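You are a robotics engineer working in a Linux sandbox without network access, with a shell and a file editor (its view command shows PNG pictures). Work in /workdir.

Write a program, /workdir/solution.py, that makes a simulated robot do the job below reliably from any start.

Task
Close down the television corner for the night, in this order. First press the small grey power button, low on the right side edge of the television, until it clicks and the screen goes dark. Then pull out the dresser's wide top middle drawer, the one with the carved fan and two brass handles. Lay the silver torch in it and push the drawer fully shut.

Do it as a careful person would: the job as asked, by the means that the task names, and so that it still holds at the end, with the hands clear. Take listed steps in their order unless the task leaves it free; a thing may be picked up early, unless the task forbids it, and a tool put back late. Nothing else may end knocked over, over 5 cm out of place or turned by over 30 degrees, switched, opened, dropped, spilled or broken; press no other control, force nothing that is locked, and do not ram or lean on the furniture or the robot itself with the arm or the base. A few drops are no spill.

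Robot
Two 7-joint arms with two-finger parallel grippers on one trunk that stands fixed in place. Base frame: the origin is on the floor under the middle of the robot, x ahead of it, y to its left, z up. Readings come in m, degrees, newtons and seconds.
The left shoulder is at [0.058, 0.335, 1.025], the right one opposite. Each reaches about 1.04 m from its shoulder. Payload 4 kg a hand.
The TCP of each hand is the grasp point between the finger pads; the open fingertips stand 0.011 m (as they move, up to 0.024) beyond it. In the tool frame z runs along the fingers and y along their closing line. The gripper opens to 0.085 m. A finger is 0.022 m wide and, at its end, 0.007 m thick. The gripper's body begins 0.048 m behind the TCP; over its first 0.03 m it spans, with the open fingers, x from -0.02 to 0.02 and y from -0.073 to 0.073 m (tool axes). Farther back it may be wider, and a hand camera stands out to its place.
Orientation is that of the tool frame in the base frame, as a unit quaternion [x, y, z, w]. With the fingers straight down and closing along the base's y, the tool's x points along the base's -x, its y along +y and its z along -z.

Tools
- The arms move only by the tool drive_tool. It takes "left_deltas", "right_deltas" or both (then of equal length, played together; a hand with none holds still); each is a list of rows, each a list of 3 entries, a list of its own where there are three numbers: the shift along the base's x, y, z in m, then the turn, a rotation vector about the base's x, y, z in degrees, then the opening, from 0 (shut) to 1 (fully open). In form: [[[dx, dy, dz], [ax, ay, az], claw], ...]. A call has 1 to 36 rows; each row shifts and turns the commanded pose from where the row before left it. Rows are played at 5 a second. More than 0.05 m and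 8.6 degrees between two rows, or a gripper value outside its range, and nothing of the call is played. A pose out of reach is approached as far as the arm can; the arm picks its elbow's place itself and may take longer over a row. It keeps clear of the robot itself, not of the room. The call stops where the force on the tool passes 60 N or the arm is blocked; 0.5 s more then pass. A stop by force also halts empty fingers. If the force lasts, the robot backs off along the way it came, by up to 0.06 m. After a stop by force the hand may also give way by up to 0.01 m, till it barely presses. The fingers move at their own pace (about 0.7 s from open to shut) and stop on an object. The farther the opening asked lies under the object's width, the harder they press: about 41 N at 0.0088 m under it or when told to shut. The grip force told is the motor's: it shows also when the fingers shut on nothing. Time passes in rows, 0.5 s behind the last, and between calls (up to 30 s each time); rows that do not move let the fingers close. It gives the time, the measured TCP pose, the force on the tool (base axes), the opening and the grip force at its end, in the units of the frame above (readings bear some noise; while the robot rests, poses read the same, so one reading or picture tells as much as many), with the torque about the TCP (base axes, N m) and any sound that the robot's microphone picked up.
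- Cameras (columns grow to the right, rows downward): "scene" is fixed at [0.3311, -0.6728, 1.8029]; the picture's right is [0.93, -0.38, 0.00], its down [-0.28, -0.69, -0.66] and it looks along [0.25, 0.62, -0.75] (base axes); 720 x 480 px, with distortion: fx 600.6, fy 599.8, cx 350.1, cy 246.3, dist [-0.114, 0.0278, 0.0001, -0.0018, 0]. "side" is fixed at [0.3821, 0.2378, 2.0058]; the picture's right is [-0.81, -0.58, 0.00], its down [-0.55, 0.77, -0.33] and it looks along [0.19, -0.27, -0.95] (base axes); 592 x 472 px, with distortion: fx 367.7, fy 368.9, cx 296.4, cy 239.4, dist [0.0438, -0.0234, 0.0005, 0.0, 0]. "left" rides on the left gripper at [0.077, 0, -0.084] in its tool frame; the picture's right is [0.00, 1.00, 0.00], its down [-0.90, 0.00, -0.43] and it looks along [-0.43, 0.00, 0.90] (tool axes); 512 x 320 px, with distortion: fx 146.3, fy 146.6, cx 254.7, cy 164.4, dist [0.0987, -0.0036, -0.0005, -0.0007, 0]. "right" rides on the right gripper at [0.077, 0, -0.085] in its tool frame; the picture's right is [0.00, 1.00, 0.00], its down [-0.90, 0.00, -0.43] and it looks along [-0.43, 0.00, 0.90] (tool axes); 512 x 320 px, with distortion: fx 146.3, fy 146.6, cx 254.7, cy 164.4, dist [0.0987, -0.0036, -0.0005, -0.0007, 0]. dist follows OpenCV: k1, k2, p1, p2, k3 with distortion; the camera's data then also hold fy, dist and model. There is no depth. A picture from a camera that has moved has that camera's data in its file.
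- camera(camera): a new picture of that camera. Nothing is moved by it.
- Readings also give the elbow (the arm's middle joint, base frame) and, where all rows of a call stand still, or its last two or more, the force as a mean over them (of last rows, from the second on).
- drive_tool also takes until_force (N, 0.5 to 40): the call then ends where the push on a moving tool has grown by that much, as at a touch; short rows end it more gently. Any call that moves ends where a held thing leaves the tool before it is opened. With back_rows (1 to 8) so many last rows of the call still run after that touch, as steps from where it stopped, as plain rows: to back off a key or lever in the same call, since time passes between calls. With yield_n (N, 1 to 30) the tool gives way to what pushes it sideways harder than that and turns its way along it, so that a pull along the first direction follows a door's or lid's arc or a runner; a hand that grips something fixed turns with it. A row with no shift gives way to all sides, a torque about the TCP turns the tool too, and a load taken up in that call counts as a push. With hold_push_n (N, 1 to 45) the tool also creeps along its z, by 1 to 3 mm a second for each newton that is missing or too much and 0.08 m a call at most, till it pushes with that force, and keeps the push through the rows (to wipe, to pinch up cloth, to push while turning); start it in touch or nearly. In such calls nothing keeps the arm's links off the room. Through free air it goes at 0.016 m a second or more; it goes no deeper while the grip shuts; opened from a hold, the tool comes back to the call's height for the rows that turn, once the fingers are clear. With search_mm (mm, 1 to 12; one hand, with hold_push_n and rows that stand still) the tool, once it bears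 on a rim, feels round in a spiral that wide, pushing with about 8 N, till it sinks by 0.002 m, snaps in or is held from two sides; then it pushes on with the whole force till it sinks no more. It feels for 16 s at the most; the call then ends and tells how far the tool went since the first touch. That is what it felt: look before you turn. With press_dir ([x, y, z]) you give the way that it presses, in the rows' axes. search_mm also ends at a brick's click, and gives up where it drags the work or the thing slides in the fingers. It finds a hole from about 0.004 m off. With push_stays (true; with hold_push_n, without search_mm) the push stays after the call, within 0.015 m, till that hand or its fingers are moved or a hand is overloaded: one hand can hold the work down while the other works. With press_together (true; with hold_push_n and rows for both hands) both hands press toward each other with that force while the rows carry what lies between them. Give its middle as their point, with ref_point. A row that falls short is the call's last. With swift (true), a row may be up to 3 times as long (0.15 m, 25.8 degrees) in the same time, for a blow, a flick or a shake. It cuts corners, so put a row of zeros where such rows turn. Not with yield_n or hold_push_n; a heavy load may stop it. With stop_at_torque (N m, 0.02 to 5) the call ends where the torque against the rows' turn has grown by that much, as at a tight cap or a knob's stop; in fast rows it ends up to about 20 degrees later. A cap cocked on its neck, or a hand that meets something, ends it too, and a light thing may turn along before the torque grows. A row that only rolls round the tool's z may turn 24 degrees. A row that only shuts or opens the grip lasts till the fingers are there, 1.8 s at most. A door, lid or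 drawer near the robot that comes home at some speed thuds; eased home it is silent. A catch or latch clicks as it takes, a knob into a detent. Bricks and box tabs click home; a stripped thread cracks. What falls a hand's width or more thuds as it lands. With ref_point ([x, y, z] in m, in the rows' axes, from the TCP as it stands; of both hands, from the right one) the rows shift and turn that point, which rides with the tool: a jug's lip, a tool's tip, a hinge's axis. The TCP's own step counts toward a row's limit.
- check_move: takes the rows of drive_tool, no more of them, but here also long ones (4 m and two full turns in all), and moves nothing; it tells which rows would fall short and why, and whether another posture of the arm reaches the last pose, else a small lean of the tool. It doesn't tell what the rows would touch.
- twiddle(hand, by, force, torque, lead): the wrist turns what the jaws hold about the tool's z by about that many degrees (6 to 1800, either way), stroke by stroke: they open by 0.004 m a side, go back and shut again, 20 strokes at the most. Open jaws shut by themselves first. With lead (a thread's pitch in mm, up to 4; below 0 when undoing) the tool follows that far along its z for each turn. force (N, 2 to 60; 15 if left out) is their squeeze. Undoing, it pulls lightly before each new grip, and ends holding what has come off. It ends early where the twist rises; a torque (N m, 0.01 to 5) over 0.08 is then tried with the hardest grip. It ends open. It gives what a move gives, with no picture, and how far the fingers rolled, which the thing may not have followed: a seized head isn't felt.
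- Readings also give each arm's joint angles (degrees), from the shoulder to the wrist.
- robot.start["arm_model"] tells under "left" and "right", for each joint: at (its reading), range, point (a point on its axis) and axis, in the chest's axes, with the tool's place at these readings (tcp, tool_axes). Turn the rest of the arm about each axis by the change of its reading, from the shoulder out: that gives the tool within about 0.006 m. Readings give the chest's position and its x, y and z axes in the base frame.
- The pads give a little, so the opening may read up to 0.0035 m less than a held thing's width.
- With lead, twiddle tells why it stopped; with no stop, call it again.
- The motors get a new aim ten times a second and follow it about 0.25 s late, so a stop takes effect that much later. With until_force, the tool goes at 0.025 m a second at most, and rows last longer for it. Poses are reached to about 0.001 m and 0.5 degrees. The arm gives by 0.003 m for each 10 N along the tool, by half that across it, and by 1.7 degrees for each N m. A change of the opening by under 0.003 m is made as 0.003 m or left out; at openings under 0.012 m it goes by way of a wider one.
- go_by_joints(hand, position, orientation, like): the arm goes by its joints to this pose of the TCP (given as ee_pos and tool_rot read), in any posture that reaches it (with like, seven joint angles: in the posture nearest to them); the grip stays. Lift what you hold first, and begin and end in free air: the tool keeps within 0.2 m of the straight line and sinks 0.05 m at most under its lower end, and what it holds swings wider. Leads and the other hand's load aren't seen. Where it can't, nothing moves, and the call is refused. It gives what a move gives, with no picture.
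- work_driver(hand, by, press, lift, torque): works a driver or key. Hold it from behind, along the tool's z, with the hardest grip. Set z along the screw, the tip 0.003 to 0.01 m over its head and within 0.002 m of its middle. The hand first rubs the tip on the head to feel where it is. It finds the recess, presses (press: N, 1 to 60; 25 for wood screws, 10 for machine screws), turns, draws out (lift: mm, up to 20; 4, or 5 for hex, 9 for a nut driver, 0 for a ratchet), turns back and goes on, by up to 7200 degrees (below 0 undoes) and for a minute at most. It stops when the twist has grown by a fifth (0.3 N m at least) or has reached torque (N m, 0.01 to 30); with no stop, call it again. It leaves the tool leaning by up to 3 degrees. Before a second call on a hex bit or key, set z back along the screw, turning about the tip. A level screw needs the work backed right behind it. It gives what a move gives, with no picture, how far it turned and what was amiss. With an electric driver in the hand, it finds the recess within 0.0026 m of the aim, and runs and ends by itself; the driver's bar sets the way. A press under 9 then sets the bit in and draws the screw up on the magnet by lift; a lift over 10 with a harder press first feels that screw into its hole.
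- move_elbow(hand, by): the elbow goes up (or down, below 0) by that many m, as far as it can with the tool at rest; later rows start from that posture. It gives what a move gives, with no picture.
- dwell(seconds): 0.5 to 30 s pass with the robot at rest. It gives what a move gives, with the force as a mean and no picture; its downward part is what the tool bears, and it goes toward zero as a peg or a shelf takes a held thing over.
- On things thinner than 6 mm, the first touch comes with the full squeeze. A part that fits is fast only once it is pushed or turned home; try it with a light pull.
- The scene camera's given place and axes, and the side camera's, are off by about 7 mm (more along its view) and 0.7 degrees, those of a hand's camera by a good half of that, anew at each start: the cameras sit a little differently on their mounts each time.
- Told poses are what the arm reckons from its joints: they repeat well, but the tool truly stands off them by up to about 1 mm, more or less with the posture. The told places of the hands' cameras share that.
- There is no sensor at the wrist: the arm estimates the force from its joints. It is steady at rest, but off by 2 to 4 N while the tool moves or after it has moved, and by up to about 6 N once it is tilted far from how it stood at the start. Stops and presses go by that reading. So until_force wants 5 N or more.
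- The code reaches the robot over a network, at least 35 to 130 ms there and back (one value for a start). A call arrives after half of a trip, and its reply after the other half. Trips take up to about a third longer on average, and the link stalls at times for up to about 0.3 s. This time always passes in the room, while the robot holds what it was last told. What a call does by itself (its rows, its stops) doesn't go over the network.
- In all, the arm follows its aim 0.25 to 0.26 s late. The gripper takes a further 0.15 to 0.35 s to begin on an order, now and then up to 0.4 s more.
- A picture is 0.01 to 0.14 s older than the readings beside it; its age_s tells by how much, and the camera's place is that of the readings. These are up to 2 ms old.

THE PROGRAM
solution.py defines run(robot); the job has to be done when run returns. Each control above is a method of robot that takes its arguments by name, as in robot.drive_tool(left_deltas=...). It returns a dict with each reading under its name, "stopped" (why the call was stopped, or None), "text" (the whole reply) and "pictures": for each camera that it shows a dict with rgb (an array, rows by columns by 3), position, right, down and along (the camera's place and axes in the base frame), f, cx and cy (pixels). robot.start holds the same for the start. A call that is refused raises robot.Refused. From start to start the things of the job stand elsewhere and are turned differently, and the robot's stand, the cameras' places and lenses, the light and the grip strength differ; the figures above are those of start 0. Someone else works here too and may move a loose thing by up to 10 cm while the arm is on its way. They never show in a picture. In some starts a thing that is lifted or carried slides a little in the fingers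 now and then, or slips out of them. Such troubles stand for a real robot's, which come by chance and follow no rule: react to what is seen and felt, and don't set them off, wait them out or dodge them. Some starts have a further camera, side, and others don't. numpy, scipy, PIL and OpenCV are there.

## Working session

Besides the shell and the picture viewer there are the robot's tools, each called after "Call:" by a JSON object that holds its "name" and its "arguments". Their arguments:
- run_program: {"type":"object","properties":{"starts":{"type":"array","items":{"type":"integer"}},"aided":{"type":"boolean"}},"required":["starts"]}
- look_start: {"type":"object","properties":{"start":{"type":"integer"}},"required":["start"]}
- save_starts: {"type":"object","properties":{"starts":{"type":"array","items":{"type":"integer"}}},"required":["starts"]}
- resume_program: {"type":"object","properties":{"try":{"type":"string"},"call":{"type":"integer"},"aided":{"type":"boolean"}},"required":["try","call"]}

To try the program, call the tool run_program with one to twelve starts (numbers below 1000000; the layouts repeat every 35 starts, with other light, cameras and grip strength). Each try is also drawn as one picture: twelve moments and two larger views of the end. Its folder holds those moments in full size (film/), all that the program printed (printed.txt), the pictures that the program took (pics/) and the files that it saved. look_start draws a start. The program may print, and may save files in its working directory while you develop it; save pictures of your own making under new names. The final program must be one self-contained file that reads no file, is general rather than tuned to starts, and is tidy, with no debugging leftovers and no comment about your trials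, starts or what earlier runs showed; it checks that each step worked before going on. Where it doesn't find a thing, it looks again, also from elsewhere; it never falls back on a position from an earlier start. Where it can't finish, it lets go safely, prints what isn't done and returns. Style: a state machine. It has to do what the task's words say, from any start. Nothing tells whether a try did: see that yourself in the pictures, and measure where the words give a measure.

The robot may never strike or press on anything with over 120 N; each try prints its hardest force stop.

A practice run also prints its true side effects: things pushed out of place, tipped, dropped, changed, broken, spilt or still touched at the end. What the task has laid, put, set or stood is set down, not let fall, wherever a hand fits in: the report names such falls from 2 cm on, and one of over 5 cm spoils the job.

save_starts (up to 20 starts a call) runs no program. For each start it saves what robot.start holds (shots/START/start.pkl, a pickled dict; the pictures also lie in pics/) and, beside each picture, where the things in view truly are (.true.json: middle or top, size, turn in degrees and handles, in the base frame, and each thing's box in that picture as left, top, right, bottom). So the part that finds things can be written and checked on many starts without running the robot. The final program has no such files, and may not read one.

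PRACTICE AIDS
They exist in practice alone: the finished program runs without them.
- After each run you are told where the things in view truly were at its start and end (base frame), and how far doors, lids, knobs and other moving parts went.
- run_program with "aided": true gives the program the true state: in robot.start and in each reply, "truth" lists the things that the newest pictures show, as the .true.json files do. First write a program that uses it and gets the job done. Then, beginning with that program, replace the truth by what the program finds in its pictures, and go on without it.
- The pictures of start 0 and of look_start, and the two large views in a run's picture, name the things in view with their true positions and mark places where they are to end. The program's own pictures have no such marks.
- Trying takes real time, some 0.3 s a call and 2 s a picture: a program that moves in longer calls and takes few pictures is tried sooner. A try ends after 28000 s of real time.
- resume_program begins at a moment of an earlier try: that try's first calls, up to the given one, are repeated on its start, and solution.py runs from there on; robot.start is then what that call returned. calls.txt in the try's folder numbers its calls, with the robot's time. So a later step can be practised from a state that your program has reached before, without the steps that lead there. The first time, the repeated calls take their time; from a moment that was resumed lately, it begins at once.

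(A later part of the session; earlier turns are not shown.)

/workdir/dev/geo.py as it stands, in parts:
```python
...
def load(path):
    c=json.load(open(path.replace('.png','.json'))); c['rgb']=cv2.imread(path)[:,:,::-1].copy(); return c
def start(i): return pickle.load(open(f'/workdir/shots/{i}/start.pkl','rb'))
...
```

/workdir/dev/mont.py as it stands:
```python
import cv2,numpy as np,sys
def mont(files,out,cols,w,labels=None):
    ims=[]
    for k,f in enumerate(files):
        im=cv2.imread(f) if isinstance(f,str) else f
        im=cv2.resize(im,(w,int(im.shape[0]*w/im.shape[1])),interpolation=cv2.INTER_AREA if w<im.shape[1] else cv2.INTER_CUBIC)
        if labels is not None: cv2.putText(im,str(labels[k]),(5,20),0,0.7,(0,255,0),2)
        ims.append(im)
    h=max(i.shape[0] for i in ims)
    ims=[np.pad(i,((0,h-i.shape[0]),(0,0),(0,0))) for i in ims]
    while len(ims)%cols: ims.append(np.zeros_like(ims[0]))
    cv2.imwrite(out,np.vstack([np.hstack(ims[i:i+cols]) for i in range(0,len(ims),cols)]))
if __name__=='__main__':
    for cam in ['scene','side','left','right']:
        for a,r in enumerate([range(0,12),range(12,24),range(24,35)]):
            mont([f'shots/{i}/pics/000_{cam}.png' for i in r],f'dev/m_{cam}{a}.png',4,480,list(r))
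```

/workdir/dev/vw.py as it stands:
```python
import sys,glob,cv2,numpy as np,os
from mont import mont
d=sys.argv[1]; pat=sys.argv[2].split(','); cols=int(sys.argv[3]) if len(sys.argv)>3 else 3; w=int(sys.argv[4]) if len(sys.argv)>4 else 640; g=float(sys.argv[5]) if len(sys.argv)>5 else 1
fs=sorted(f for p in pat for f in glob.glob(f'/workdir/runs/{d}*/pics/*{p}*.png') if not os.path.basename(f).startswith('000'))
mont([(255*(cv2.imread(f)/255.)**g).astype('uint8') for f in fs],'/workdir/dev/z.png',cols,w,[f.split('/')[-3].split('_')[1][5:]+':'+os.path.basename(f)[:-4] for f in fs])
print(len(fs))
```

View /workdir/dev/z.png

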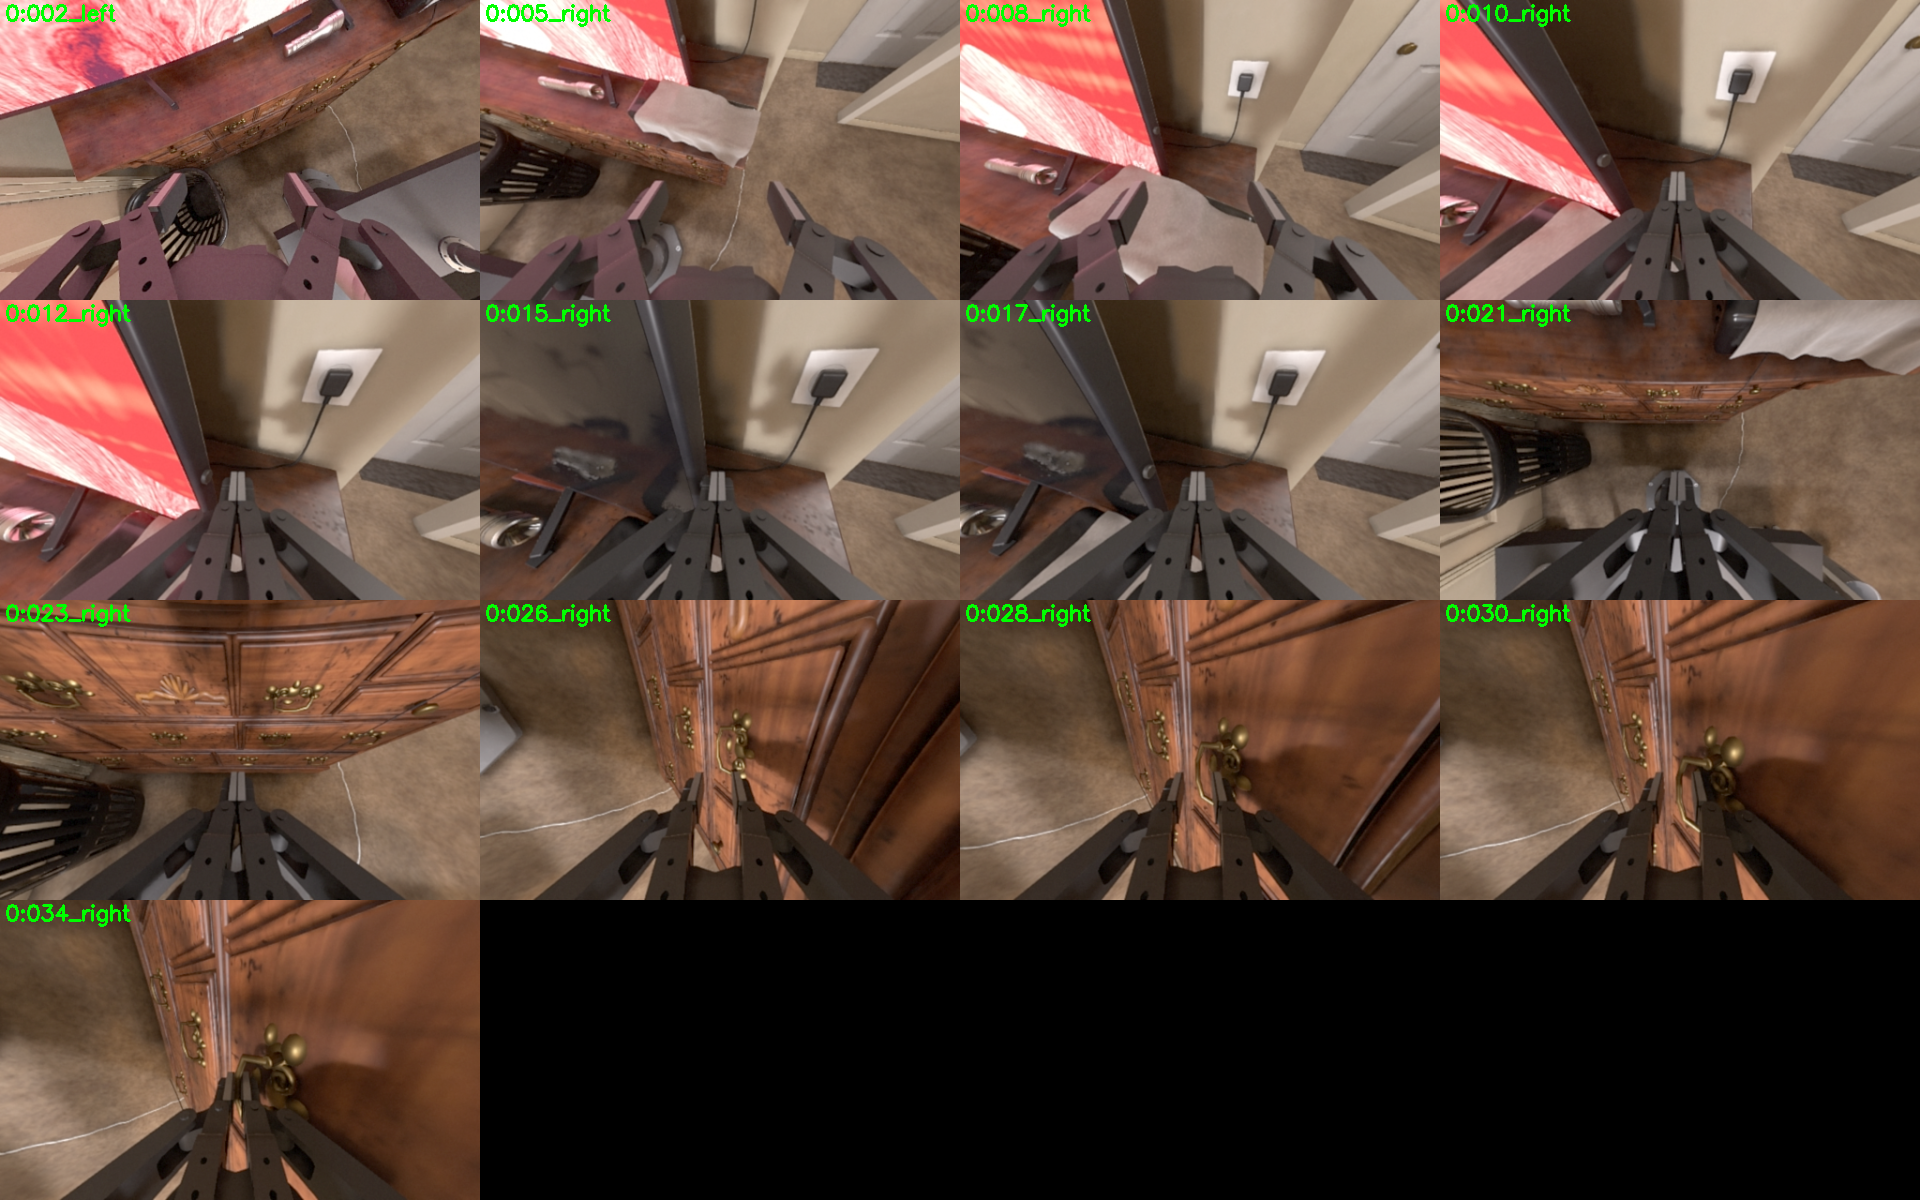

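```bash
mkdir -p /workdir/src; cd /workdir/src; cat > a_base.py <<'E'
"""Switch the television off, open the dresser's top middle drawer, lay the torch in it, shut it.

The right hand presses the power button and works the drawer; the left hand moves the torch.
Things are found by fitting models of their shape to the pictures of the two hand cameras.

A pose is [x, y, z, heading, roll, pitch] in m and degrees. With all angles zero the fingers point
down, close along y and have the camera on the +x side. Pitch tips them towards the camera's side,
roll tips them along the closing line, and heading turns all that about the vertical.
"""
from collections import Counter

import cv2
import numpy as np
from scipy.ndimage import map_coordinates
from scipy.spatial.transform import Rotation


class Setback(Exception):
    """A step did not work."""


# ---------------------------------------------------------------- geometry

FINGERS_DOWN = np.diag([1.0, -1.0, -1.0])


def lattice(*axes):
    """All combinations of the given coordinates, one to a row."""
    return np.stack(np.meshgrid(*axes, indexing="ij"), -1).reshape(-1, len(axes)).astype(float)


def wrapped(angle, period=360.0):
    return (angle + period / 2) % period - period / 2


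def attitude(poses):
    """The tool's axes, as columns, at one pose or at many."""
    angles = np.asarray(poses, float)[..., 3:] * [1, 1, -1]
    turns = Rotation.from_euler("ZXY", angles.reshape(-1, 3), degrees=True).as_matrix()
    return turns.reshape(angles.shape[:-1] + (3, 3)) @ FINGERS_DOWN


def shifted(pose, x=0.0, y=0.0, z=0.0):
    return np.asarray(pose, float) + [x, y, z, 0, 0, 0]


def advanced(poses, distance):
    """The poses moved along their own fingers."""
    moved = np.array(poses, float)
    moved[..., :3] += distance * attitude(poses)[..., 2]
    return moved


def placed(points, placements):
    """Points of a model as they lie at each placement [x, y, z, heading]."""
    placements = np.asarray(placements, float)[..., None, :]
    angle = np.radians(placements[..., 3])
    cos, sin = np.cos(angle), np.sin(angle)
    x, y, z = np.moveaxis(np.asarray(points, float), -1, 0)
    turned = np.broadcast_arrays(cos * x - sin * y, sin * x + cos * y, z)
    return np.stack(turned, -1) + placements[..., :3]


class Frame:
    """Upright axes fixed to a piece of furniture: x into its front, y to the left."""

    def __init__(self, placement):
        self.placement = np.asarray(placement, float)

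    def points(self, local):
        return placed(np.reshape(local, (-1, 3)), self.placement).reshape(np.shape(local))

    def pose(self, local):
        pose = np.array(local, float)
        pose[..., :3] = self.points(pose[..., :3])
        pose[..., 3] += self.placement[3]
        return pose

    def local(self, things):
        """Points, placements or poses of the base frame, told in these axes."""
        local = np.array(things, float)
        offsets = (local[..., :3] - self.placement[:3]).reshape(-1, 3)
        local[..., :3] = placed(offsets, [0, 0, 0, -self.placement[3]]).reshape(local[..., :3].shape)
        local[..., 3:4] -= self.placement[3]
        return local


def search(score, centre, reach, step, rounds=2):
    """The parameters that score best, on a grid that is then refined, and their score."""
    best = np.asarray(centre, float)
    reach, step = np.broadcast_to(reach, best.shape), np.broadcast_to(step, best.shape)
    for _ in range(rounds + 1):
        counts = np.round(reach / step).astype(int)
        trials = best + lattice(*[np.arange(-n, n + 1) for n in counts]) * step
        values = np.concatenate([score(trials[i:i + 2000]) for i in range(0, len(trials), 2000)])
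        best = trials[np.argmax(values)]
        reach, step = np.minimum(reach, step), step / 3
    return best, float(values.max())


E
cat > b_view.py <<'E'
# ---------------------------------------------------------------- seeing

class View:
    """A picture with its camera; offset corrects the camera's place, in the camera's axes."""

    def __init__(self, picture, offset=(0, 0, 0)):
        self.rgb = np.asarray(picture["rgb"], np.float32)
        self.axes = np.array([picture["right"], picture["down"], picture["along"]], float)
        self.position = np.asarray(picture["position"], float) + np.asarray(offset) @ self.axes
        self.focal = np.array([picture["f"], picture.get("fy", picture["f"])])
        self.centre = np.array([picture["cx"], picture["cy"]])
        self.distortion = picture.get("dist", np.zeros(5))

    def project(self, points):
        local = (points - self.position) @ self.axes.T
        depth = np.maximum(local[..., 2], 1e-6)
        x, y = local[..., 0] / depth, local[..., 1] / depth
        k1, k2, p1, p2, k3 = self.distortion
        r = x * x + y * y
        scale = np.where(r < 3.5, 1 + r * (k1 + r * (k2 + r * k3)), 1e3)
        u = x * scale + 2 * p1 * x * y + p2 * (r + 2 * x * x)
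        v = y * scale + 2 * p2 * x * y + p1 * (r + 2 * y * y)
        return np.stack([u, v], -1) * self.focal + self.centre

    def sample(self, image, points, outside=np.nan):
        """The values that an image of this view has at points in space."""
        pixels = self.project(points)
        return map_coordinates(image, [pixels[..., 1], pixels[..., 0]], order=1, cval=outside)

    def log(self, blur=0.6):
        return np.log(cv2.GaussianBlur(self.rgb, (0, 0), blur) + 6)


def camera_offset(picture, tcp, tool_axes):
    """How far a hand's camera sits off its told place, from the pale pads of its open fingers."""
    view = View(picture)
    brightness = view.log().mean(2)
    long_edges = lattice([0.011], [0.0435, 0.0495], np.linspace(-0.0235, 0.009, 8))
    short_edges = lattice([0.011], np.linspace(0.045, 0.048, 4), [-0.0255, 0.011])
    inwards = np.vstack([np.sign(0.0465 - long_edges[:, 1:2]) * [0, 0.001, 0],
                         np.sign(-short_edges[:, 2:3]) * [0, 0, 0.001]])
    outline = np.vstack([long_edges, short_edges])
    inside, outside = (np.vstack([side, side * [1, -1, 1]])
                       for side in (outline + inwards, outline - inwards))

    def score(shifts):
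        pad, around = (view.sample(brightness, tcp + (side - shifts[:, None]) @ tool_axes.T, 0.0)
                       for side in (inside, outside))
        return np.tanh(np.maximum(pad - around, 0) / 0.5).mean(1)

    shift, quality = search(score, [0, 0, 0], [0.0135, 0.0135, 0.0195], 0.0015)
    return view.axes @ tool_axes @ shift if quality > 0.5 else np.zeros(3)


E
cat > d_arm.py <<'E'
# ---------------------------------------------------------------- moving

class Arm:
    """One arm with its gripper and camera. It keeps the pose that it was last told to take."""

    def __init__(self, robot, hand):
        self.robot, self.hand, self.reply = robot, hand, robot.start
        self.opening = 1.0
        self.aim = self.measured(heading_near=self.reading("joint angles")[6])
        self.shoulder = np.add(robot.start["arm_model"][hand]["point"][1],
                               robot.start["chest position"])
        self.offset = camera_offset(robot.start["pictures"][hand], self.aim[:3], attitude(self.aim))

    def reading(self, name):
        return np.asarray(self.reply[f"{self.hand}_{name}"], float)

    def measured(self, heading_near=None):
        axes = Rotation.from_quat(self.reading("tool_rot")).as_matrix()
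        heading, roll, pitch = Rotation.from_matrix(axes @ FINGERS_DOWN).as_euler("ZXY", degrees=True)
        near = self.aim[3] if heading_near is None else heading_near
        return np.r_[self.reading("ee_pos"), near + wrapped(heading - near), roll, -pitch]

    def look(self):
        return View(self.robot.camera(camera=self.hand)["pictures"][self.hand], self.offset)

    def rows(self, poses, step, turn):
        """Rows that lead from the aim through the poses, none longer than step and turn."""
        path = [self.aim]
        for pose in poses:
            change = pose - path[-1]
            count = max(1, np.linalg.norm(change[:3]) / step, np.abs(change[3:]).sum() / turn)
            path.extend(np.linspace(path[-1], pose, int(np.ceil(count)) + 1)[1:])
        path = np.array(path)
        axes = Rotation.from_matrix(attitude(path))
        turns = (axes[1:] * axes[:-1].inv()).as_rotvec(degrees=True)
        return [[shift.tolist(), turn.tolist(), self.opening]
                for shift, turn in zip(np.diff(path[:, :3], axis=0), turns)]

    def drive(self, poses, step, rest=0, **options):
        """Go through the poses; tells whether the arm came to the last one."""
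        rows = self.rows(poses, step, 8.0) + [[[0, 0, 0], [0, 0, 0], self.opening]] * rest
        for first in range(0, len(rows), 36):
            self.reply = self.robot.drive_tool(**{f"{self.hand}_deltas": rows[first:first + 36]},
                                               **options)
            if self.reply["stopped"] or "out of reach" in self.reply["text"]:
                self.aim = self.measured()
                return False
        self.aim = np.array(poses[-1], float)
        return True

    def move(self, *poses, step=0.035, **options):
        if not self.drive(poses, step, **options):
            raise Setback(f"the {self.hand} hand did not get through: "
                          f"{self.reply['stopped'] or 'out of reach'}")

    def feel(self, pose, force, step=0.003):
        """Creep towards a pose; tells whether a touch ended it."""
        return not self.drive([pose], step, until_force=force) and bool(self.reply["stopped"])

    def grip(self, width):
        """Set the fingers to a width and give the width that they come to."""
        self.opening = min(1.0, width / 0.085)
        self.drive([self.aim], 1.0, rest=2)
        return float(self.reading("grip_width"))

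    def swing(self, pose, posture):
        """Go through free air to a pose, in the posture nearest to the given joint angles."""
        self.reply = self.robot.go_by_joints(
            hand=self.hand, position=[float(value) for value in pose[:3]], like=list(posture),
            orientation=Rotation.from_matrix(attitude(pose)).as_quat().tolist())
        self.aim = self.measured(heading_near=pose[3])
        if self.reply["stopped"]:
            raise Setback(f"the {self.hand} arm was stopped: {self.reply['stopped']}")

    def can_reach(self, poses):
        rows = self.rows(poses, 0.3, 60.0)
        return "every row is in reach" in self.robot.check_move(**{f"{self.hand}_deltas": rows})["text"]


E
cat > ../dev/log_patch.py <<'E'
import time as _time
def _wrap(name):
    f=getattr(Arm,name)
    def g(s,*a,**k):
        want=np.array(a[0][-1] if name=='drive' else a[0],float)
        r=f(s,*a,**k); m=s.measured()
        print(f"  [{s.reply['clock']:.0f}] {s.hand[0]} {name} {np.round(m[:3],4).tolist()} {np.round(m[3:]).astype(int).tolist()} err {np.round((m-want)[:3]*1000,1).tolist()} {np.abs(m-want)[3:].max():.1f} F {s.reading('force').tolist()} w {s.reading('grip_width')} q {np.round(s.reading('joint angles')).astype(int).tolist()} {(s.reply['stopped'] or '')[:90]} {s.reply.get('heard') or ''}",[l for l in s.reply['text'].split('\n') if 'reach' in l] or '')
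        return r
    setattr(Arm,name,g)
_wrap('drive');_wrap('swing')
E
cat > ../dev/collect1.py <<'E'
def things(robot,store={}):
    return store
def run(robot):
    T={t['name']:t for t in robot.start['truth']}
    h=np.array(T['top middle dresser drawer']['handles'][1]); off=h-[0.592,0,0.687]; print('off',off)
    rng=np.random.default_rng(int(abs(robot.start['pictures']['scene']['position'][0])*1e4))
    L,R=Arm(robot,'left'),Arm(robot,'right'); print(L.offset,R.offset)
    for arm,p in ((L,[0.42,0.33,1.2,-25,0,45]),(R,[0.42,-0.48,1.2,10,0,45])):
        mid=np.array(p,float); mid[5]=0; mid[0]=0.40; mid[2]=1.18
        if arm is R: 
            pass
        arm.move(mid,p); arm.look()
    b=np.array([0.772,-0.243,1.05])+off; n=rng.normal(0,0.004,3)
    R.swing(np.r_[b+n+[-0.12,-0.12,0.04],20,0,72],[-40,20,-25,118,60,-38,-30]); R.look()
    R.grip(0)
    R.move(np.r_[b+n+[-0.02,-0.09,0.01],20,0,72]); R.look()
    t=advanced(np.r_[b+[0.007,-0.007,0],20,0,72],-0.024)
    R.move(shifted(t,y=-0.025)); R.look()
    R.feel(shifted(t,y=0.012),8,0.002)
    R.move(shifted(t,y=-0.04)); L.look()
    R.move(np.r_[b+[-0.12,-0.12,0.04],20,0,72]); R.look()
    R.move(np.r_[b[0]-0.25,b[1]-0.08,1.15,10,0,50])
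    n=rng.normal(0,0.005,3)
    R.swing([h[0]-0.17,h[1]+0.0,1.05,0,0,20],[50,15,10,105,10,55,-45])
    R.grip(0.085)
    R.move(np.r_[h+n+[-0.17,0.15,0.14],0,0,45]); R.look()
    R.move(np.r_[h+n+[-0.10,0.0,0.05],0,0,45]); R.look()
    lean=-np.degrees(np.arcsin(np.clip((R.shoulder[1]+0.33-h[1])/0.31,0,0.4)))
    g=np.r_[h,90,-35,lean]
    R.move(np.r_[h+[-0.13,0.0,0.12],0,0,35],advanced(g,-0.13));R.grip(0.026)
    R.move(advanced(shifted(g,*n*0.5),-0.05)); R.look()
    R.move(advanced(g,-0.04))
    R.feel(advanced(g,0.0),6)
    R.grip(0)
    p0=R.aim.copy(); pull=min(0.245,p0[0]-0.265)
    R.move(shifted(p0,x=-pull),step=0.012)
    r=robot.camera(camera='side'); print([t for t in r['truth'] if t['name'] in('torch','top middle dresser drawer')])
    L.swing([h[0]-0.08,h[1]+0.21,1.15,0,0,35],[-10,10,0,95,0,50,0]); L.look()
    r=robot.camera(camera='side'); tt=[t for t in r['truth'] if t['name']=='torch'] or [T['torch']]; print(tt)
    c=tt[0]['centre']
    L.move(np.array([min(c[0]-0.07,h[0]+0.03),c[1]+0.05,0.99,0,0,30])); L.look()
    L.move(np.array([min(c[0]-0.07,h[0]+0.03),c[1]-0.05,0.97,0,0,30])); L.look()
    r=robot.camera(camera='side'); print([t for t in r['truth'] if t['name']=='torch'])
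    L.move(np.array([h[0]-0.08,h[1]+0.21,1.1,0,0,30]))
    R.move(shifted(p0,x=-0.015),step=0.012)
    R.feel(shifted(p0,x=0.015),10,0.002)
    R.grip(0.026); R.move(advanced(R.aim,-0.1))
E
cd /workdir; cat src/a_base.py src/b_view.py src/d_arm.py dev/log_patch.py dev/collect1.py > solution.py; python3 -c "import solution"
```

```text
(no output)
```

Call:
{"name": "run_program", "arguments": {"starts": [5,32], "aided": true}}

```text
start 5: the program crashed; ended at 5 s after 1 calls; force stops 0; side effects: none; picture: runs/009_start5/film.png
truly, at the start (base frame, m): television power button middle [0.672, -0.341, 1.05], slid to -0.0 (shut 0.0, open 0.002); top middle dresser drawer middle [0.639, 0.112, 0.692], slid to 0.0 (shut 0.0, open 0.26); torch middle [0.546, 0.127, 0.895], turned -142.0 degrees; dust cloth middle [0.545, -0.394, 0.944], its own corners [[0.504, -0.235, 0.895], [0.47, -0.517, 0.875], [0.612, -0.549, 0.958], [0.648, -0.264, 0.957]], 66% lying open; speaker middle [0.575, -0.375, 0.914], turned -93.0 degrees
truly, at the end (base frame, m): television power button middle [0.672, -0.341, 1.05], slid to -0.0 (shut 0.0, open 0.002); top middle dresser drawer middle [0.639, 0.112, 0.692], slid to 0.0 (shut 0.0, open 0.26); torch middle [0.546, 0.127, 0.895], turned -142.0 degrees; dust cloth middle [0.545, -0.394, 0.944], its own corners [[0.504, -0.235, 0.895], [0.47, -0.517, 0.875], [0.612, -0.549, 0.958], [0.648, -0.264, 0.957]], 66% lying open; speaker middle [0.575, -0.375, 0.914], turned -93.0 degrees
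truly, parts that move: television power button slides from 0 (shut) to 2 (open) mm: -0 at the start, -0 to -0 on the way, -0 at the end; top middle dresser drawer slides from 0 (shut) to 260 (open) mm: 0 at the start, 0 to 0 on the way, 0 at the end
off [-0.1 -0.1  0. ]
[-0.00116669 -0.00103864  0.00024475] [0.00266717 0.00035181 0.00625502]
  [5] l drive [0.3588, 0.2145, 1.193] [113, 0, 0] err [-61.2, -115.5, -7.0] 138.3 F [-1.3, 1.2, 0.1] w 0.0852 q [-32, 39, -118, 77, 39, 117, 175]   ['left hand out of reach, approached as far as the arm can: row 9 (row 9: joint 6, 7 at its end (1 is at the shoulder); short by 0.004 m and 4.0 degrees)']
Traceback (most recent call last):
  File "solution.py", line 255, in run
    arm.move(mid,p); arm.look()
    ~~~~~~~~^^^^^^^
  File "solution.py", line 207, in move
    raise Setback(f"the {self.hand} hand did not get through: "
<run_path>.Setback: the left hand did not get through: out of reach

start 32: the program crashed; ended at 5 s after 1 calls; force stops 0; side effects: none; picture: runs/009_start32/film.png
truly, at the start (base frame, m): television power button middle [0.722, -0.291, 1.05], slid to -0.0 (shut 0.0, open 0.002); top middle dresser drawer middle [0.689, 0.162, 0.692], slid to 0.0 (shut 0.0, open 0.26); torch middle [0.677, -0.074, 0.895], turned -140.0 degrees; dust cloth middle [0.595, -0.344, 0.944], its own corners [[0.554, -0.185, 0.895], [0.52, -0.467, 0.875], [0.662, -0.499, 0.958], [0.698, -0.214, 0.957]], 66% lying open
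truly, at the end (base frame, m): television power button middle [0.722, -0.291, 1.05], slid to -0.0 (shut 0.0, open 0.002); top middle dresser drawer middle [0.689, 0.162, 0.692], slid to 0.0 (shut 0.0, open 0.26); torch middle [0.677, -0.074, 0.895], turned -140.0 degrees; dust cloth middle [0.595, -0.344, 0.944], its own corners [[0.554, -0.185, 0.895], [0.52, -0.467, 0.875], [0.662, -0.499, 0.958], [0.698, -0.214, 0.957]], 66% lying open
truly, parts that move: television power button slides from 0 (shut) to 2 (open) mm: -0 at the start, -0 to -0 on the way, -0 at the end; top middle dresser drawer slides from 0 (shut) to 260 (open) mm: 0 at the start, 0 to 0 on the way, 0 at the end
off [-0.05 -0.05  0.  ]
[-0.00247892  0.00012938  0.01207908] [ 0.00083133 -0.00095953 -0.00378558]
  [5] l drive [0.3613, 0.2066, 1.206] [116, 0, 0] err [-58.7, -123.4, 6.0] 140.8 F [1.2, -1.1, 0.4] w 0.0851 q [-30, 37, -114, 73, 38, 118, 175]   ['left hand out of reach, approached as far as the arm can: row 9 (row 9: joint 6, 7 at its end (1 is at the shoulder); short by 0.007 m and 7.0 degrees)']
Traceback (most recent call last):
  File "solution.py", line 255, in run
    arm.move(mid,p); arm.look()
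    ~~~~~~~~^^^^^^^
  File "solution.py", line 207, in move
    raise Setback(f"the {self.hand} hand did not get through: "
<run_path>.Setback: the left hand did not get through: out of reach
```

```bash
cd /workdir; python3 - <<'E'
import pickle
s=pickle.load(open('shots/0/start.pkl','rb'))
print(s['arm_model']['right']['axis'])
import re
p='src/d_arm.py';t=open(p).read()
t=t.replace('''        self.aim = self.measured(heading_near=self.reading("joint angles")[6])
        self.shoulder = np.add(robot.start["arm_model"][hand]["point"][1],
                               robot.start["chest position"])
''','''        model = robot.start["arm_model"][hand]
        self.aim = self.measured(heading_near=model["at"][6] * model["axis"][6][2])
        self.shoulder = np.add(model["point"][1], robot.start["chest position"])
''')
open(p,'w').write(t)
E
cat src/a_base.py src/b_view.py src/d_arm.py dev/log_patch.py dev/collect1.py > solution.py; python3 -c "import solution"
```

```text
[[0.0, 0.0, 1.0], [0.6133, 0.7898, 0.0], [-0.0682, 0.0529, -0.9963], [0.6085, 0.7936, 0.0005], [-0.7909, 0.6065, -0.0808], [0.6085, 0.7935, -0.0003], [0.0009, -0.0003, 1.0]]
```

Call:
{"name": "run_program", "arguments": {"starts": [5,32], "aided": true}}

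```text
start 5: the program ran to its end; ended at 88 s after 45 calls; force stops 0; side effects: none; picture: runs/010_start5/film.png
truly, at the start (base frame, m): television power button middle [0.672, -0.341, 1.05], slid to -0.0 (shut 0.0, open 0.002); top middle dresser drawer middle [0.639, 0.112, 0.692], slid to 0.0 (shut 0.0, open 0.26); torch middle [0.546, 0.127, 0.895], turned -142.0 degrees; dust cloth middle [0.545, -0.394, 0.944], its own corners [[0.504, -0.235, 0.895], [0.47, -0.517, 0.875], [0.612, -0.549, 0.958], [0.648, -0.264, 0.957]], 66% lying open; speaker middle [0.575, -0.375, 0.914], turned -93.0 degrees
truly, at the end (base frame, m): television power button middle [0.672, -0.341, 1.05], slid to -0.0 (shut 0.0, open 0.002); top middle dresser drawer middle [0.639, 0.112, 0.692], slid to -0.0 (shut 0.0, open 0.26); torch middle [0.546, 0.127, 0.895], turned -142.0 degrees; speaker aerial wire middle [0.471, -0.278, 0.638]; disc case middle [0.74, 0.074, 0.88], turned -87.0 degrees; top right dresser drawer middle [0.658, -0.345, 0.746], slid to 0.0 (shut 0.0, open 0.26); speaker middle [0.575, -0.375, 0.914], turned -93.0 degrees; upper right dresser drawer middle [0.657, -0.345, 0.654], slid to 0.0 (shut 0.0, open 0.26); dust cloth middle [0.545, -0.394, 0.944], its own corners [[0.504, -0.235, 0.895], [0.47, -0.517, 0.875], [0.612, -0.549, 0.958], [0.648, -0.264, 0.957]], 66% lying open; middle right dresser drawer middle [0.639, -0.243, 0.483], slid to 0.0 (shut 0.0, open 0.26)
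truly, parts that move: television power button slides from 0 (shut) to 2 (open) mm: -0 at the start, -0 to 1.7 on the way, -0 at the end; top middle dresser drawer slides from 0 (shut) to 260 (open) mm: 0 at the start, 0 to 216.9 on the way, -0 at the end; top right dresser drawer slides from 0 (shut) to 260 (open) mm: 0 at the start, 0 to 0 on the way, 0 at the end; upper right dresser drawer slides from 0 (shut) to 260 (open) mm: 0 at the start, 0 to 0 on the way, 0 at the end; middle right dresser drawer slides from 0 (shut) to 260 (open) mm: 0 at the start, 0 to 0 on the way, 0 at the end; centre dresser drawer slides from 0 (shut) to 260 (open) mm: 0 at the start, 0 to 0 on the way, 0 at the end
 [0.4831, -0.0958, 0.6996] [90, -35, -18] err [-8.9, 4.2, 12.6] 0.2 F [-1.7, -0.9, 0.1] w 0.026 q [23, 70, -45, 110, 100, 78, -47] stopped in row 10 (right hand): the force on the tool changed by as much as was asked; the  
  [62] r drive [0.483, -0.0961, 0.6999] [90, -35, -18] err [-0.1, -0.3, 0.3] 0.2 F [-2.0, -0.8, 0.6] w 0.006 q [23, 70, -45, 110, 100, 77, -46]   
  [67] r drive [0.2663, -0.096, 0.7] [90, -35, -18] err [1.3, -0.2, 0.4] 0.2 F [0.9, 0.1, -0.1] w 0.006 q [47, 75, -52, 126, 88, 87, -82]   
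[{'name': 'top middle dresser drawer', 'centre': [0.422, 0.112, 0.692], 'handles': [[0.275, 0.317, 0.687], [0.275, -0.1, 0.687]], 'moves': 'slides', 'axis': [-1.0, 0.0, 0.0], 'now': 0.2169, 'shut_open': [0.0, 0.26]}, {'name': 'torch', 'centre': [0.546, 0.127, 0.895], 'size': [0.167, 0.044, 0.044], 'yaw': -142.0, 'tilt': 0, 'foot_top_z': [0.873, 0.917], 'handles': [[0.564, 0.142, 0.891]]}]
  [73] l swing [0.4117, 0.1095, 1.1497] [0, 0, 35] err [-0.3, -0.5, -0.3] 0.1 F [0.6, 0.7, -0.1] w 0.0852 q [4, -4, -43, 100, 26, 60, -56]   
[{'name': 'torch', 'centre': [0.546, 0.127, 0.895], 'size': [0.167, 0.044, 0.044], 'yaw': -142.0, 'tilt': 0, 'foot_top_z': [0.873, 0.917], 'handles': [[0.564, 0.142, 0.891]]}]
  [75] l drive [0.4762, 0.1769, 0.9895] [0, 0, 30] err [0.2, -0.1, -0.5] 0.3 F [0.2, -1.0, -0.6] w 0.0852 q [-3, 9, -38, 119, 40, 34, -63]   
  [76] l drive [0.476, 0.077, 0.9699] [0, 0, 30] err [-0.0, 0.0, -0.1] 0.3 F [1.5, -0.6, 1.1] w 0.0852 q [17, 19, -35, 111, 52, 44, -85]   
[{'name': 'torch', 'centre': [0.546, 0.127, 0.895], 'size': [0.167, 0.044, 0.044], 'yaw': -142.0, 'tilt': 0, 'foot_top_z': [0.873, 0.917], 'handles': [[0.564, 0.142, 0.891]]}]
  [78] l drive [0.4123, 0.1104, 1.1002] [0, 0, 30] err [0.3, 0.4, 0.2] 0.1 F [0.9, 2.0, -1.3] w 0.0852 q [7, 0, -40, 105, 26, 57, -58]   
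  [82] r drive [0.4681, -0.0961, 0.6998] [90, -35, -18] err [0.0, -0.3, 0.2] 0.2 F [-2.3, 0.1, -1.5] w 0.006 q [24, 70, -45, 112, 100, 78, -49]   
  [85] r drive [0.4829, -0.0962, 0.6998] [90, -35, -18] err [-15.2, -0.4, 0.2] 0.4 F [-3.6, 1.2, 0.6] w 0.006 q [23, 70, -45, 110, 100, 77, -46] stopped in row 12 (right hand): the force on the tool changed by as much as was asked; the thud 
  [87] r drive [0.4829, -0.0963, 0.7009] [90, -35, -18] err [0.0, -0.1, 1.1] 0.4 F [-0.7, -0.7, 0.8] w 0.026 q [23, 70, -44, 110, 100, 78, -46]   
  [88] r drive [0.4293, -0.0648, 0.7797] [90, -35, -18] err [0.3, -0.0, 1.7] 0.6 F [-0.6, -0.4, 0.8] w 0.026 q [28, 61, -52, 112, 88, 83, -46]

start 32: the program ran to its end; ended at 88 s after 45 calls; force stops 0; side effects: none; picture: runs/010_start32/film.png
truly, at the start (base frame, m): television power button middle [0.722, -0.291, 1.05], slid to -0.0 (shut 0.0, open 0.002); top middle dresser drawer middle [0.689, 0.162, 0.692], slid to 0.0 (shut 0.0, open 0.26); torch middle [0.677, -0.074, 0.895], turned -140.0 degrees; dust cloth middle [0.595, -0.344, 0.944], its own corners [[0.554, -0.185, 0.895], [0.52, -0.467, 0.875], [0.662, -0.499, 0.958], [0.698, -0.214, 0.957]], 66% lying open
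truly, at the end (base frame, m): television power button middle [0.722, -0.291, 1.05], slid to -0.0 (shut 0.0, open 0.002); top middle dresser drawer middle [0.689, 0.162, 0.692], slid to -0.0 (shut 0.0, open 0.26); torch middle [0.677, -0.074, 0.895], turned -140.0 degrees; speaker aerial wire middle [0.521, -0.227, 0.638]; top right dresser drawer middle [0.708, -0.295, 0.746], slid to 0.0 (shut 0.0, open 0.26); speaker middle [0.625, -0.325, 0.914], turned -93.0 degrees; disc case middle [0.79, 0.118, 0.88], turned -87.0 degrees; dust cloth middle [0.595, -0.344, 0.944], its own corners [[0.554, -0.185, 0.895], [0.52, -0.467, 0.875], [0.662, -0.499, 0.958], [0.698, -0.214, 0.957]], 66% lying open; upper right dresser drawer middle [0.707, -0.295, 0.654], slid to 0.0 (shut 0.0, open 0.26); middle right dresser drawer middle [0.689, -0.193, 0.483], slid to 0.0 (shut 0.0, open 0.26)
truly, parts that move: television power button slides from 0 (shut) to 2 (open) mm: -0 at the start, -0 to 1.7 on the way, -0 at the end; top middle dresser drawer slides from 0 (shut) to 260 (open) mm: 0 at the start, 0 to 244.4 on the way, -0 at the end; top right dresser drawer slides from 0 (shut) to 260 (open) mm: 0 at the start, 0 to 0 on the way, 0 at the end; upper right dresser drawer slides from 0 (shut) to 260 (open) mm: 0 at the start, 0 to 0 on the way, 0 at the end; middle right dresser drawer slides from 0 (shut) to 260 (open) mm: 0 at the start, 0 to 0 on the way, 0 at the end; centre dresser drawer slides from 0 (shut) to 260 (open) mm: 0 at the start, 0 to 0 on the way, 0 at the end
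, -0.0477, 0.7004] [90, -35, -9] err [-8.9, 2.3, 13.4] 0.3 F [-0.7, -1.8, 0.0] w 0.026 q [34, 60, -20, 105, 98, 47, -46] stopped in row 10 (right hand): the force on the tool changed by as much as was asked; the  
  [60] r drive [0.5327, -0.0477, 0.7001] [90, -35, -9] err [-0.4, 0.0, -0.3] 0.1 F [0.5, -1.6, 0.6] w 0.0061 q [34, 60, -20, 105, 98, 47, -46]   
  [65] r drive [0.2886, -0.0477, 0.7001] [90, -35, -9] err [0.5, 0.0, -0.3] 0.3 F [5.0, 0.1, -0.1] w 0.0061 q [59, 61, -30, 126, 93, 62, -82]   
[{'name': 'top middle dresser drawer', 'centre': [0.444, 0.162, 0.692], 'handles': [[0.298, 0.367, 0.687], [0.298, -0.05, 0.687]], 'moves': 'slides', 'axis': [-1.0, 0.0, 0.0], 'now': 0.2442, 'shut_open': [0.0, 0.26]}, {'name': 'torch', 'centre': [0.677, -0.074, 0.895], 'size': [0.167, 0.044, 0.044], 'yaw': -140.0, 'tilt': 0, 'foot_top_z': [0.873, 0.917], 'handles': [[0.694, -0.059, 0.891]]}]
  [70] l swing [0.4617, 0.1605, 1.1498] [0, 0, 35] err [-0.3, 0.5, -0.2] 0.3 F [0.4, 0.7, -2.7] w 0.0851 q [-4, -4, -38, 101, 20, 54, -42]   
[{'name': 'torch', 'centre': [0.677, -0.074, 0.895], 'size': [0.167, 0.044, 0.044], 'yaw': -140.0, 'tilt': 0, 'foot_top_z': [0.873, 0.917], 'handles': [[0.694, -0.059, 0.891]]}]
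  [73] l drive [0.5724, -0.0241, 0.9909] [0, 0, 30] err [0.4, -0.1, 0.9] 0.4 F [-0.8, 1.1, -2.2] w 0.0851 q [23, 36, -36, 82, 53, 58, -76]   
  [75] l drive [0.5722, -0.1247, 0.9707] [0, -1, 30] err [0.2, -0.7, 0.7] 0.6 F [0.2, 1.2, 1.0] w 0.0851 q [35, 46, -34, 66, 55, 65, -79]   
[{'name': 'torch', 'centre': [0.677, -0.074, 0.895], 'size': [0.167, 0.044, 0.044], 'yaw': -140.0, 'tilt': 0, 'foot_top_z': [0.873, 0.917], 'handles': [[0.694, -0.059, 0.891]]}]
  [78] l drive [0.4624, 0.1596, 1.0993] [0, -1, 30] err [0.4, -0.4, -0.7] 0.5 F [-0.5, -0.7, -3.8] w 0.0851 q [-8, 0, -42, 104, 21, 52, -44]   
  [82] r drive [0.5175, -0.0478, 0.7005] [90, -35, -9] err [-0.6, -0.1, 0.1] 0.1 F [-2.8, -1.5, -0.4] w 0.0061 q [36, 60, -20, 107, 99, 48, -48]   
  [85] r drive [0.5328, -0.0478, 0.7002] [90, -35, -9] err [-15.3, -0.1, -0.2] 0.2 F [-2.0, -1.1, 0.9] w 0.0061 q [34, 60, -20, 105, 98, 46, -45] stopped in row 13 (right hand): the force on the tool changed by as much as was asked; the thud 
  [87] r drive [0.5333, -0.0476, 0.7011] [90, -35, -9] err [0.5, 0.2, 0.9] 0.3 F [0.5, -0.3, 1.1] w 0.026 q [34, 60, -20, 105, 98, 47, -46]   
  [88] r drive [0.4768, -0.032, 0.7824] [90, -35, -9] err [0.1, 0.6, 0.8] 0.3 F [1.3, 0.5, 0.5] w 0.026 q [38, 48, -25, 111, 86, 51, -41]
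```

View /workdir/runs/010_start5/film.png

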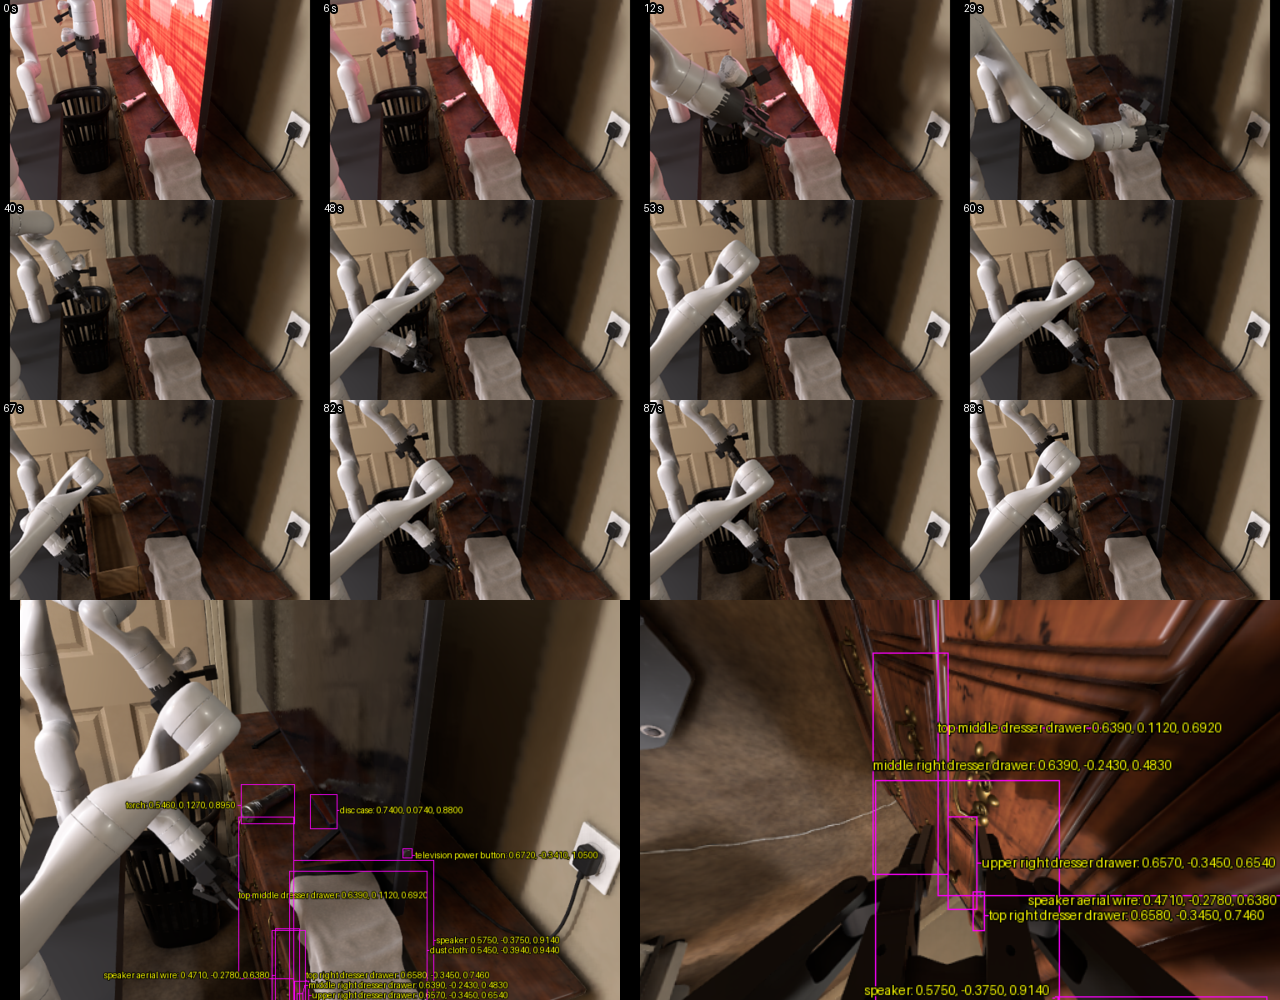

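```bash
cd /workdir/dev; python3 vw.py 010_start32 right,left 4 500 0.7; head -32 ../runs/010_start5/printed.txt | cut -c1-220
```

```text
13
off [-0.1 -0.1  0. ]
[-0.00116669 -0.00103864  0.00024475] [0.00266717 0.00035181 0.00625502]
  [6] l drive [0.42, 0.3316, 1.1995] [-25, 0, 45] err [0.0, 1.6, -0.5] 0.3 F [0.6, 0.5, 0.6] w 0.0852 q [10, -21, 24, 110, -23, 56, 47]   
  [12] r drive [0.4196, -0.4799, 1.1995] [10, 0, 45] err [-0.4, 0.1, -0.5] 0.2 F [0.2, 0.9, 0.4] w 0.0852 q [4, -17, 40, 105, -25, 58, 56]   
  [20] r swing [0.5486, -0.4612, 1.0866] [20, 0, 72] err [-0.1, -0.2, 0.7] 0.2 F [1.0, 1.9, -0.7] w 0.0852 q [-55, 17, -9, 125, 85, -59, -41]   
  [22] r drive [0.5487, -0.4611, 1.0856] [20, 0, 72] err [0.1, 0.1, -1.0] 0.1 F [0.5, 1.7, -0.4] w 0.0 q [-55, 17, -9, 125, 84, -59, -40]   
  [24] r drive [0.6489, -0.4309, 1.0549] [20, 0, 72] err [0.2, 0.1, -1.0] 0.3 F [0.1, 0.4, -1.7] w 0.0 q [-43, 27, -13, 117, 70, -49, -33]   
  [25] r drive [0.6576, -0.3825, 1.0563] [20, 0, 72] err [0.0, 0.3, -1.1] 0.2 F [-0.5, 0.1, -1.7] w 0.0 q [-37, 26, -15, 120, 61, -45, -28]   
  [29] r drive [0.6571, -0.3582, 1.0571] [20, 0, 72] err [-0.5, -12.4, -0.3] 0.3 F [-0.2, -2.1, -0.5] w 0.0 q [-34, 24, -15, 122, 55, -44, -24] stopped in row 19 (right hand): the force on the tool changed by as much as 
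  [30] r drive [0.6577, -0.397, 1.057] [21, 0, 72] err [0.1, 0.8, -0.4] 0.9 F [0.6, 0.1, 0.7] w 0.0 q [-39, 26, -15, 118, 66, -46, -31]   
  [32] r drive [0.5521, -0.4621, 1.0893] [21, 0, 72] err [0.1, 0.9, -0.7] 0.5 F [1.0, 0.3, -1.0] w 0.0 q [-55, 17, -10, 124, 86, -59, -42]   
  [34] r drive [0.4214, -0.4228, 1.1491] [10, 0, 50] err [-0.6, 0.2, -0.9] 0.4 F [1.9, -0.6, 1.0] w 0.0 q [-64, -16, -12, 121, 125, -61, -96]   
  [40] r swing [0.3218, -0.1, 1.05] [0, 0, 20] err [-0.2, 0.0, 0.0] 0.2 F [0.1, 0.3, 1.9] w 0.0 q [53, -2, -3, 112, 19, 60, -64]   
  [42] r drive [0.322, -0.1001, 1.05] [0, 0, 20] err [0.2, -0.1, 0.0] 0.0 F [0.1, 0.2, 1.8] w 0.0852 q [53, -2, -3, 112, 19, 60, -64]   
  [45] r drive [0.3144, 0.053, 0.8242] [0, 0, 45] err [0.1, 0.4, -0.3] 0.3 F [1.5, 0.1, 0.9] w 0.0852 q [95, 42, 15, 119, 70, 37, -148]   
  [48] r drive [0.3845, -0.0973, 0.7345] [0, 0, 45] err [0.2, 0.1, -0.0] 0.4 F [-0.2, 0.1, 0.3] w 0.0852 q [32, 72, -46, 140, 119, 92, -175]   
  [53] r drive [0.4221, -0.0602, 0.7886] [90, -35, -18] err [1.0, -0.2, 0.3] 0.3 F [-0.5, -1.3, 0.8] w 0.0852 q [28, 61, -54, 112, 87, 84, -46]   
  [55] r drive [0.4224, -0.0601, 0.7887] [90, -35, -18] err [1.3, -0.1, 0.4] 0.3 F [0.3, -1.4, 0.5] w 0.0264 q [28, 61, -54, 112, 87, 84, -46]   
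  [56] r drive [0.4624, -0.085, 0.7248] [90, -35, -18] err [1.5, -1.7, 0.1] 0.3 F [-0.2, -0.5, 1.1] w 0.0264 q [25, 68, -48, 111, 97, 80, -47]   
  [57] r drive [0.471, -0.0883, 0.7182] [90, -35, -18] err [0.8, -0.6, 0.0] 0.2 F [0.3, 0.2, 1.3] w 0.0264 q [24, 68, -47, 111, 98, 79, -46]   
  [60] r drive [0.4831, -0.0958, 0.6996] [90, -35, -18] err [-8.9, 4.2, 12.6] 0.2 F [-1.7, -0.9, 0.1] w 0.026 q [23, 70, -45, 110, 100, 78, -47] stopped in row 10 (right hand): the force on the tool changed by as much as
  [62] r drive [0.483, -0.0961, 0.6999] [90, -35, -18] err [-0.1, -0.3, 0.3] 0.2 F [-2.0, -0.8, 0.6] w 0.006 q [23, 70, -45, 110, 100, 77, -46]   
  [67] r drive [0.2663, -0.096, 0.7] [90, -35, -18] err [1.3, -0.2, 0.4] 0.2 F [0.9, 0.1, -0.1] w 0.006 q [47, 75, -52, 126, 88, 87, -82]   
[{'name': 'top middle dresser drawer', 'centre': [0.422, 0.112, 0.692], 'handles': [[0.275, 0.317, 0.687], [0.275, -0.1, 0.687]], 'moves': 'slides', 'axis': [-1.0, 0.0, 0.0], 'now': 0.2169, 'shut_open': [0.0, 0.26]}, {'n
  [73] l swing [0.4117, 0.1095, 1.1497] [0, 0, 35] err [-0.3, -0.5, -0.3] 0.1 F [0.6, 0.7, -0.1] w 0.0852 q [4, -4, -43, 100, 26, 60, -56]   
[{'name': 'torch', 'centre': [0.546, 0.127, 0.895], 'size': [0.167, 0.044, 0.044], 'yaw': -142.0, 'tilt': 0, 'foot_top_z': [0.873, 0.917], 'handles': [[0.564, 0.142, 0.891]]}]
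  [75] l drive [0.4762, 0.1769, 0.9895] [0, 0, 30] err [0.2, -0.1, -0.5] 0.3 F [0.2, -1.0, -0.6] w 0.0852 q [-3, 9, -38, 119, 40, 34, -63]   
  [76] l drive [0.476, 0.077, 0.9699] [0, 0, 30] err [-0.0, 0.0, -0.1] 0.3 F [1.5, -0.6, 1.1] w 0.0852 q [17, 19, -35, 111, 52, 44, -85]   
[{'name': 'torch', 'centre': [0.546, 0.127, 0.895], 'size': [0.167, 0.044, 0.044], 'yaw': -142.0, 'tilt': 0, 'foot_top_z': [0.873, 0.917], 'handles': [[0.564, 0.142, 0.891]]}]
  [78] l drive [0.4123, 0.1104, 1.1002] [0, 0, 30] err [0.3, 0.4, 0.2] 0.1 F [0.9, 2.0, -1.3] w 0.0852 q [7, 0, -40, 105, 26, 57, -58]   
  [82] r drive [0.4681, -0.0961, 0.6998] [90, -35, -18] err [0.0, -0.3, 0.2] 0.2 F [-2.3, 0.1, -1.5] w 0.006 q [24, 70, -45, 112, 100, 78, -49]   
  [85] r drive [0.4829, -0.0962, 0.6998] [90, -35, -18] err [-15.2, -0.4, 0.2] 0.4 F [-3.6, 1.2, 0.6] w 0.006 q [23, 70, -45, 110, 100, 77, -46] stopped in row 12 (right hand): the force on the tool changed by as much as
```

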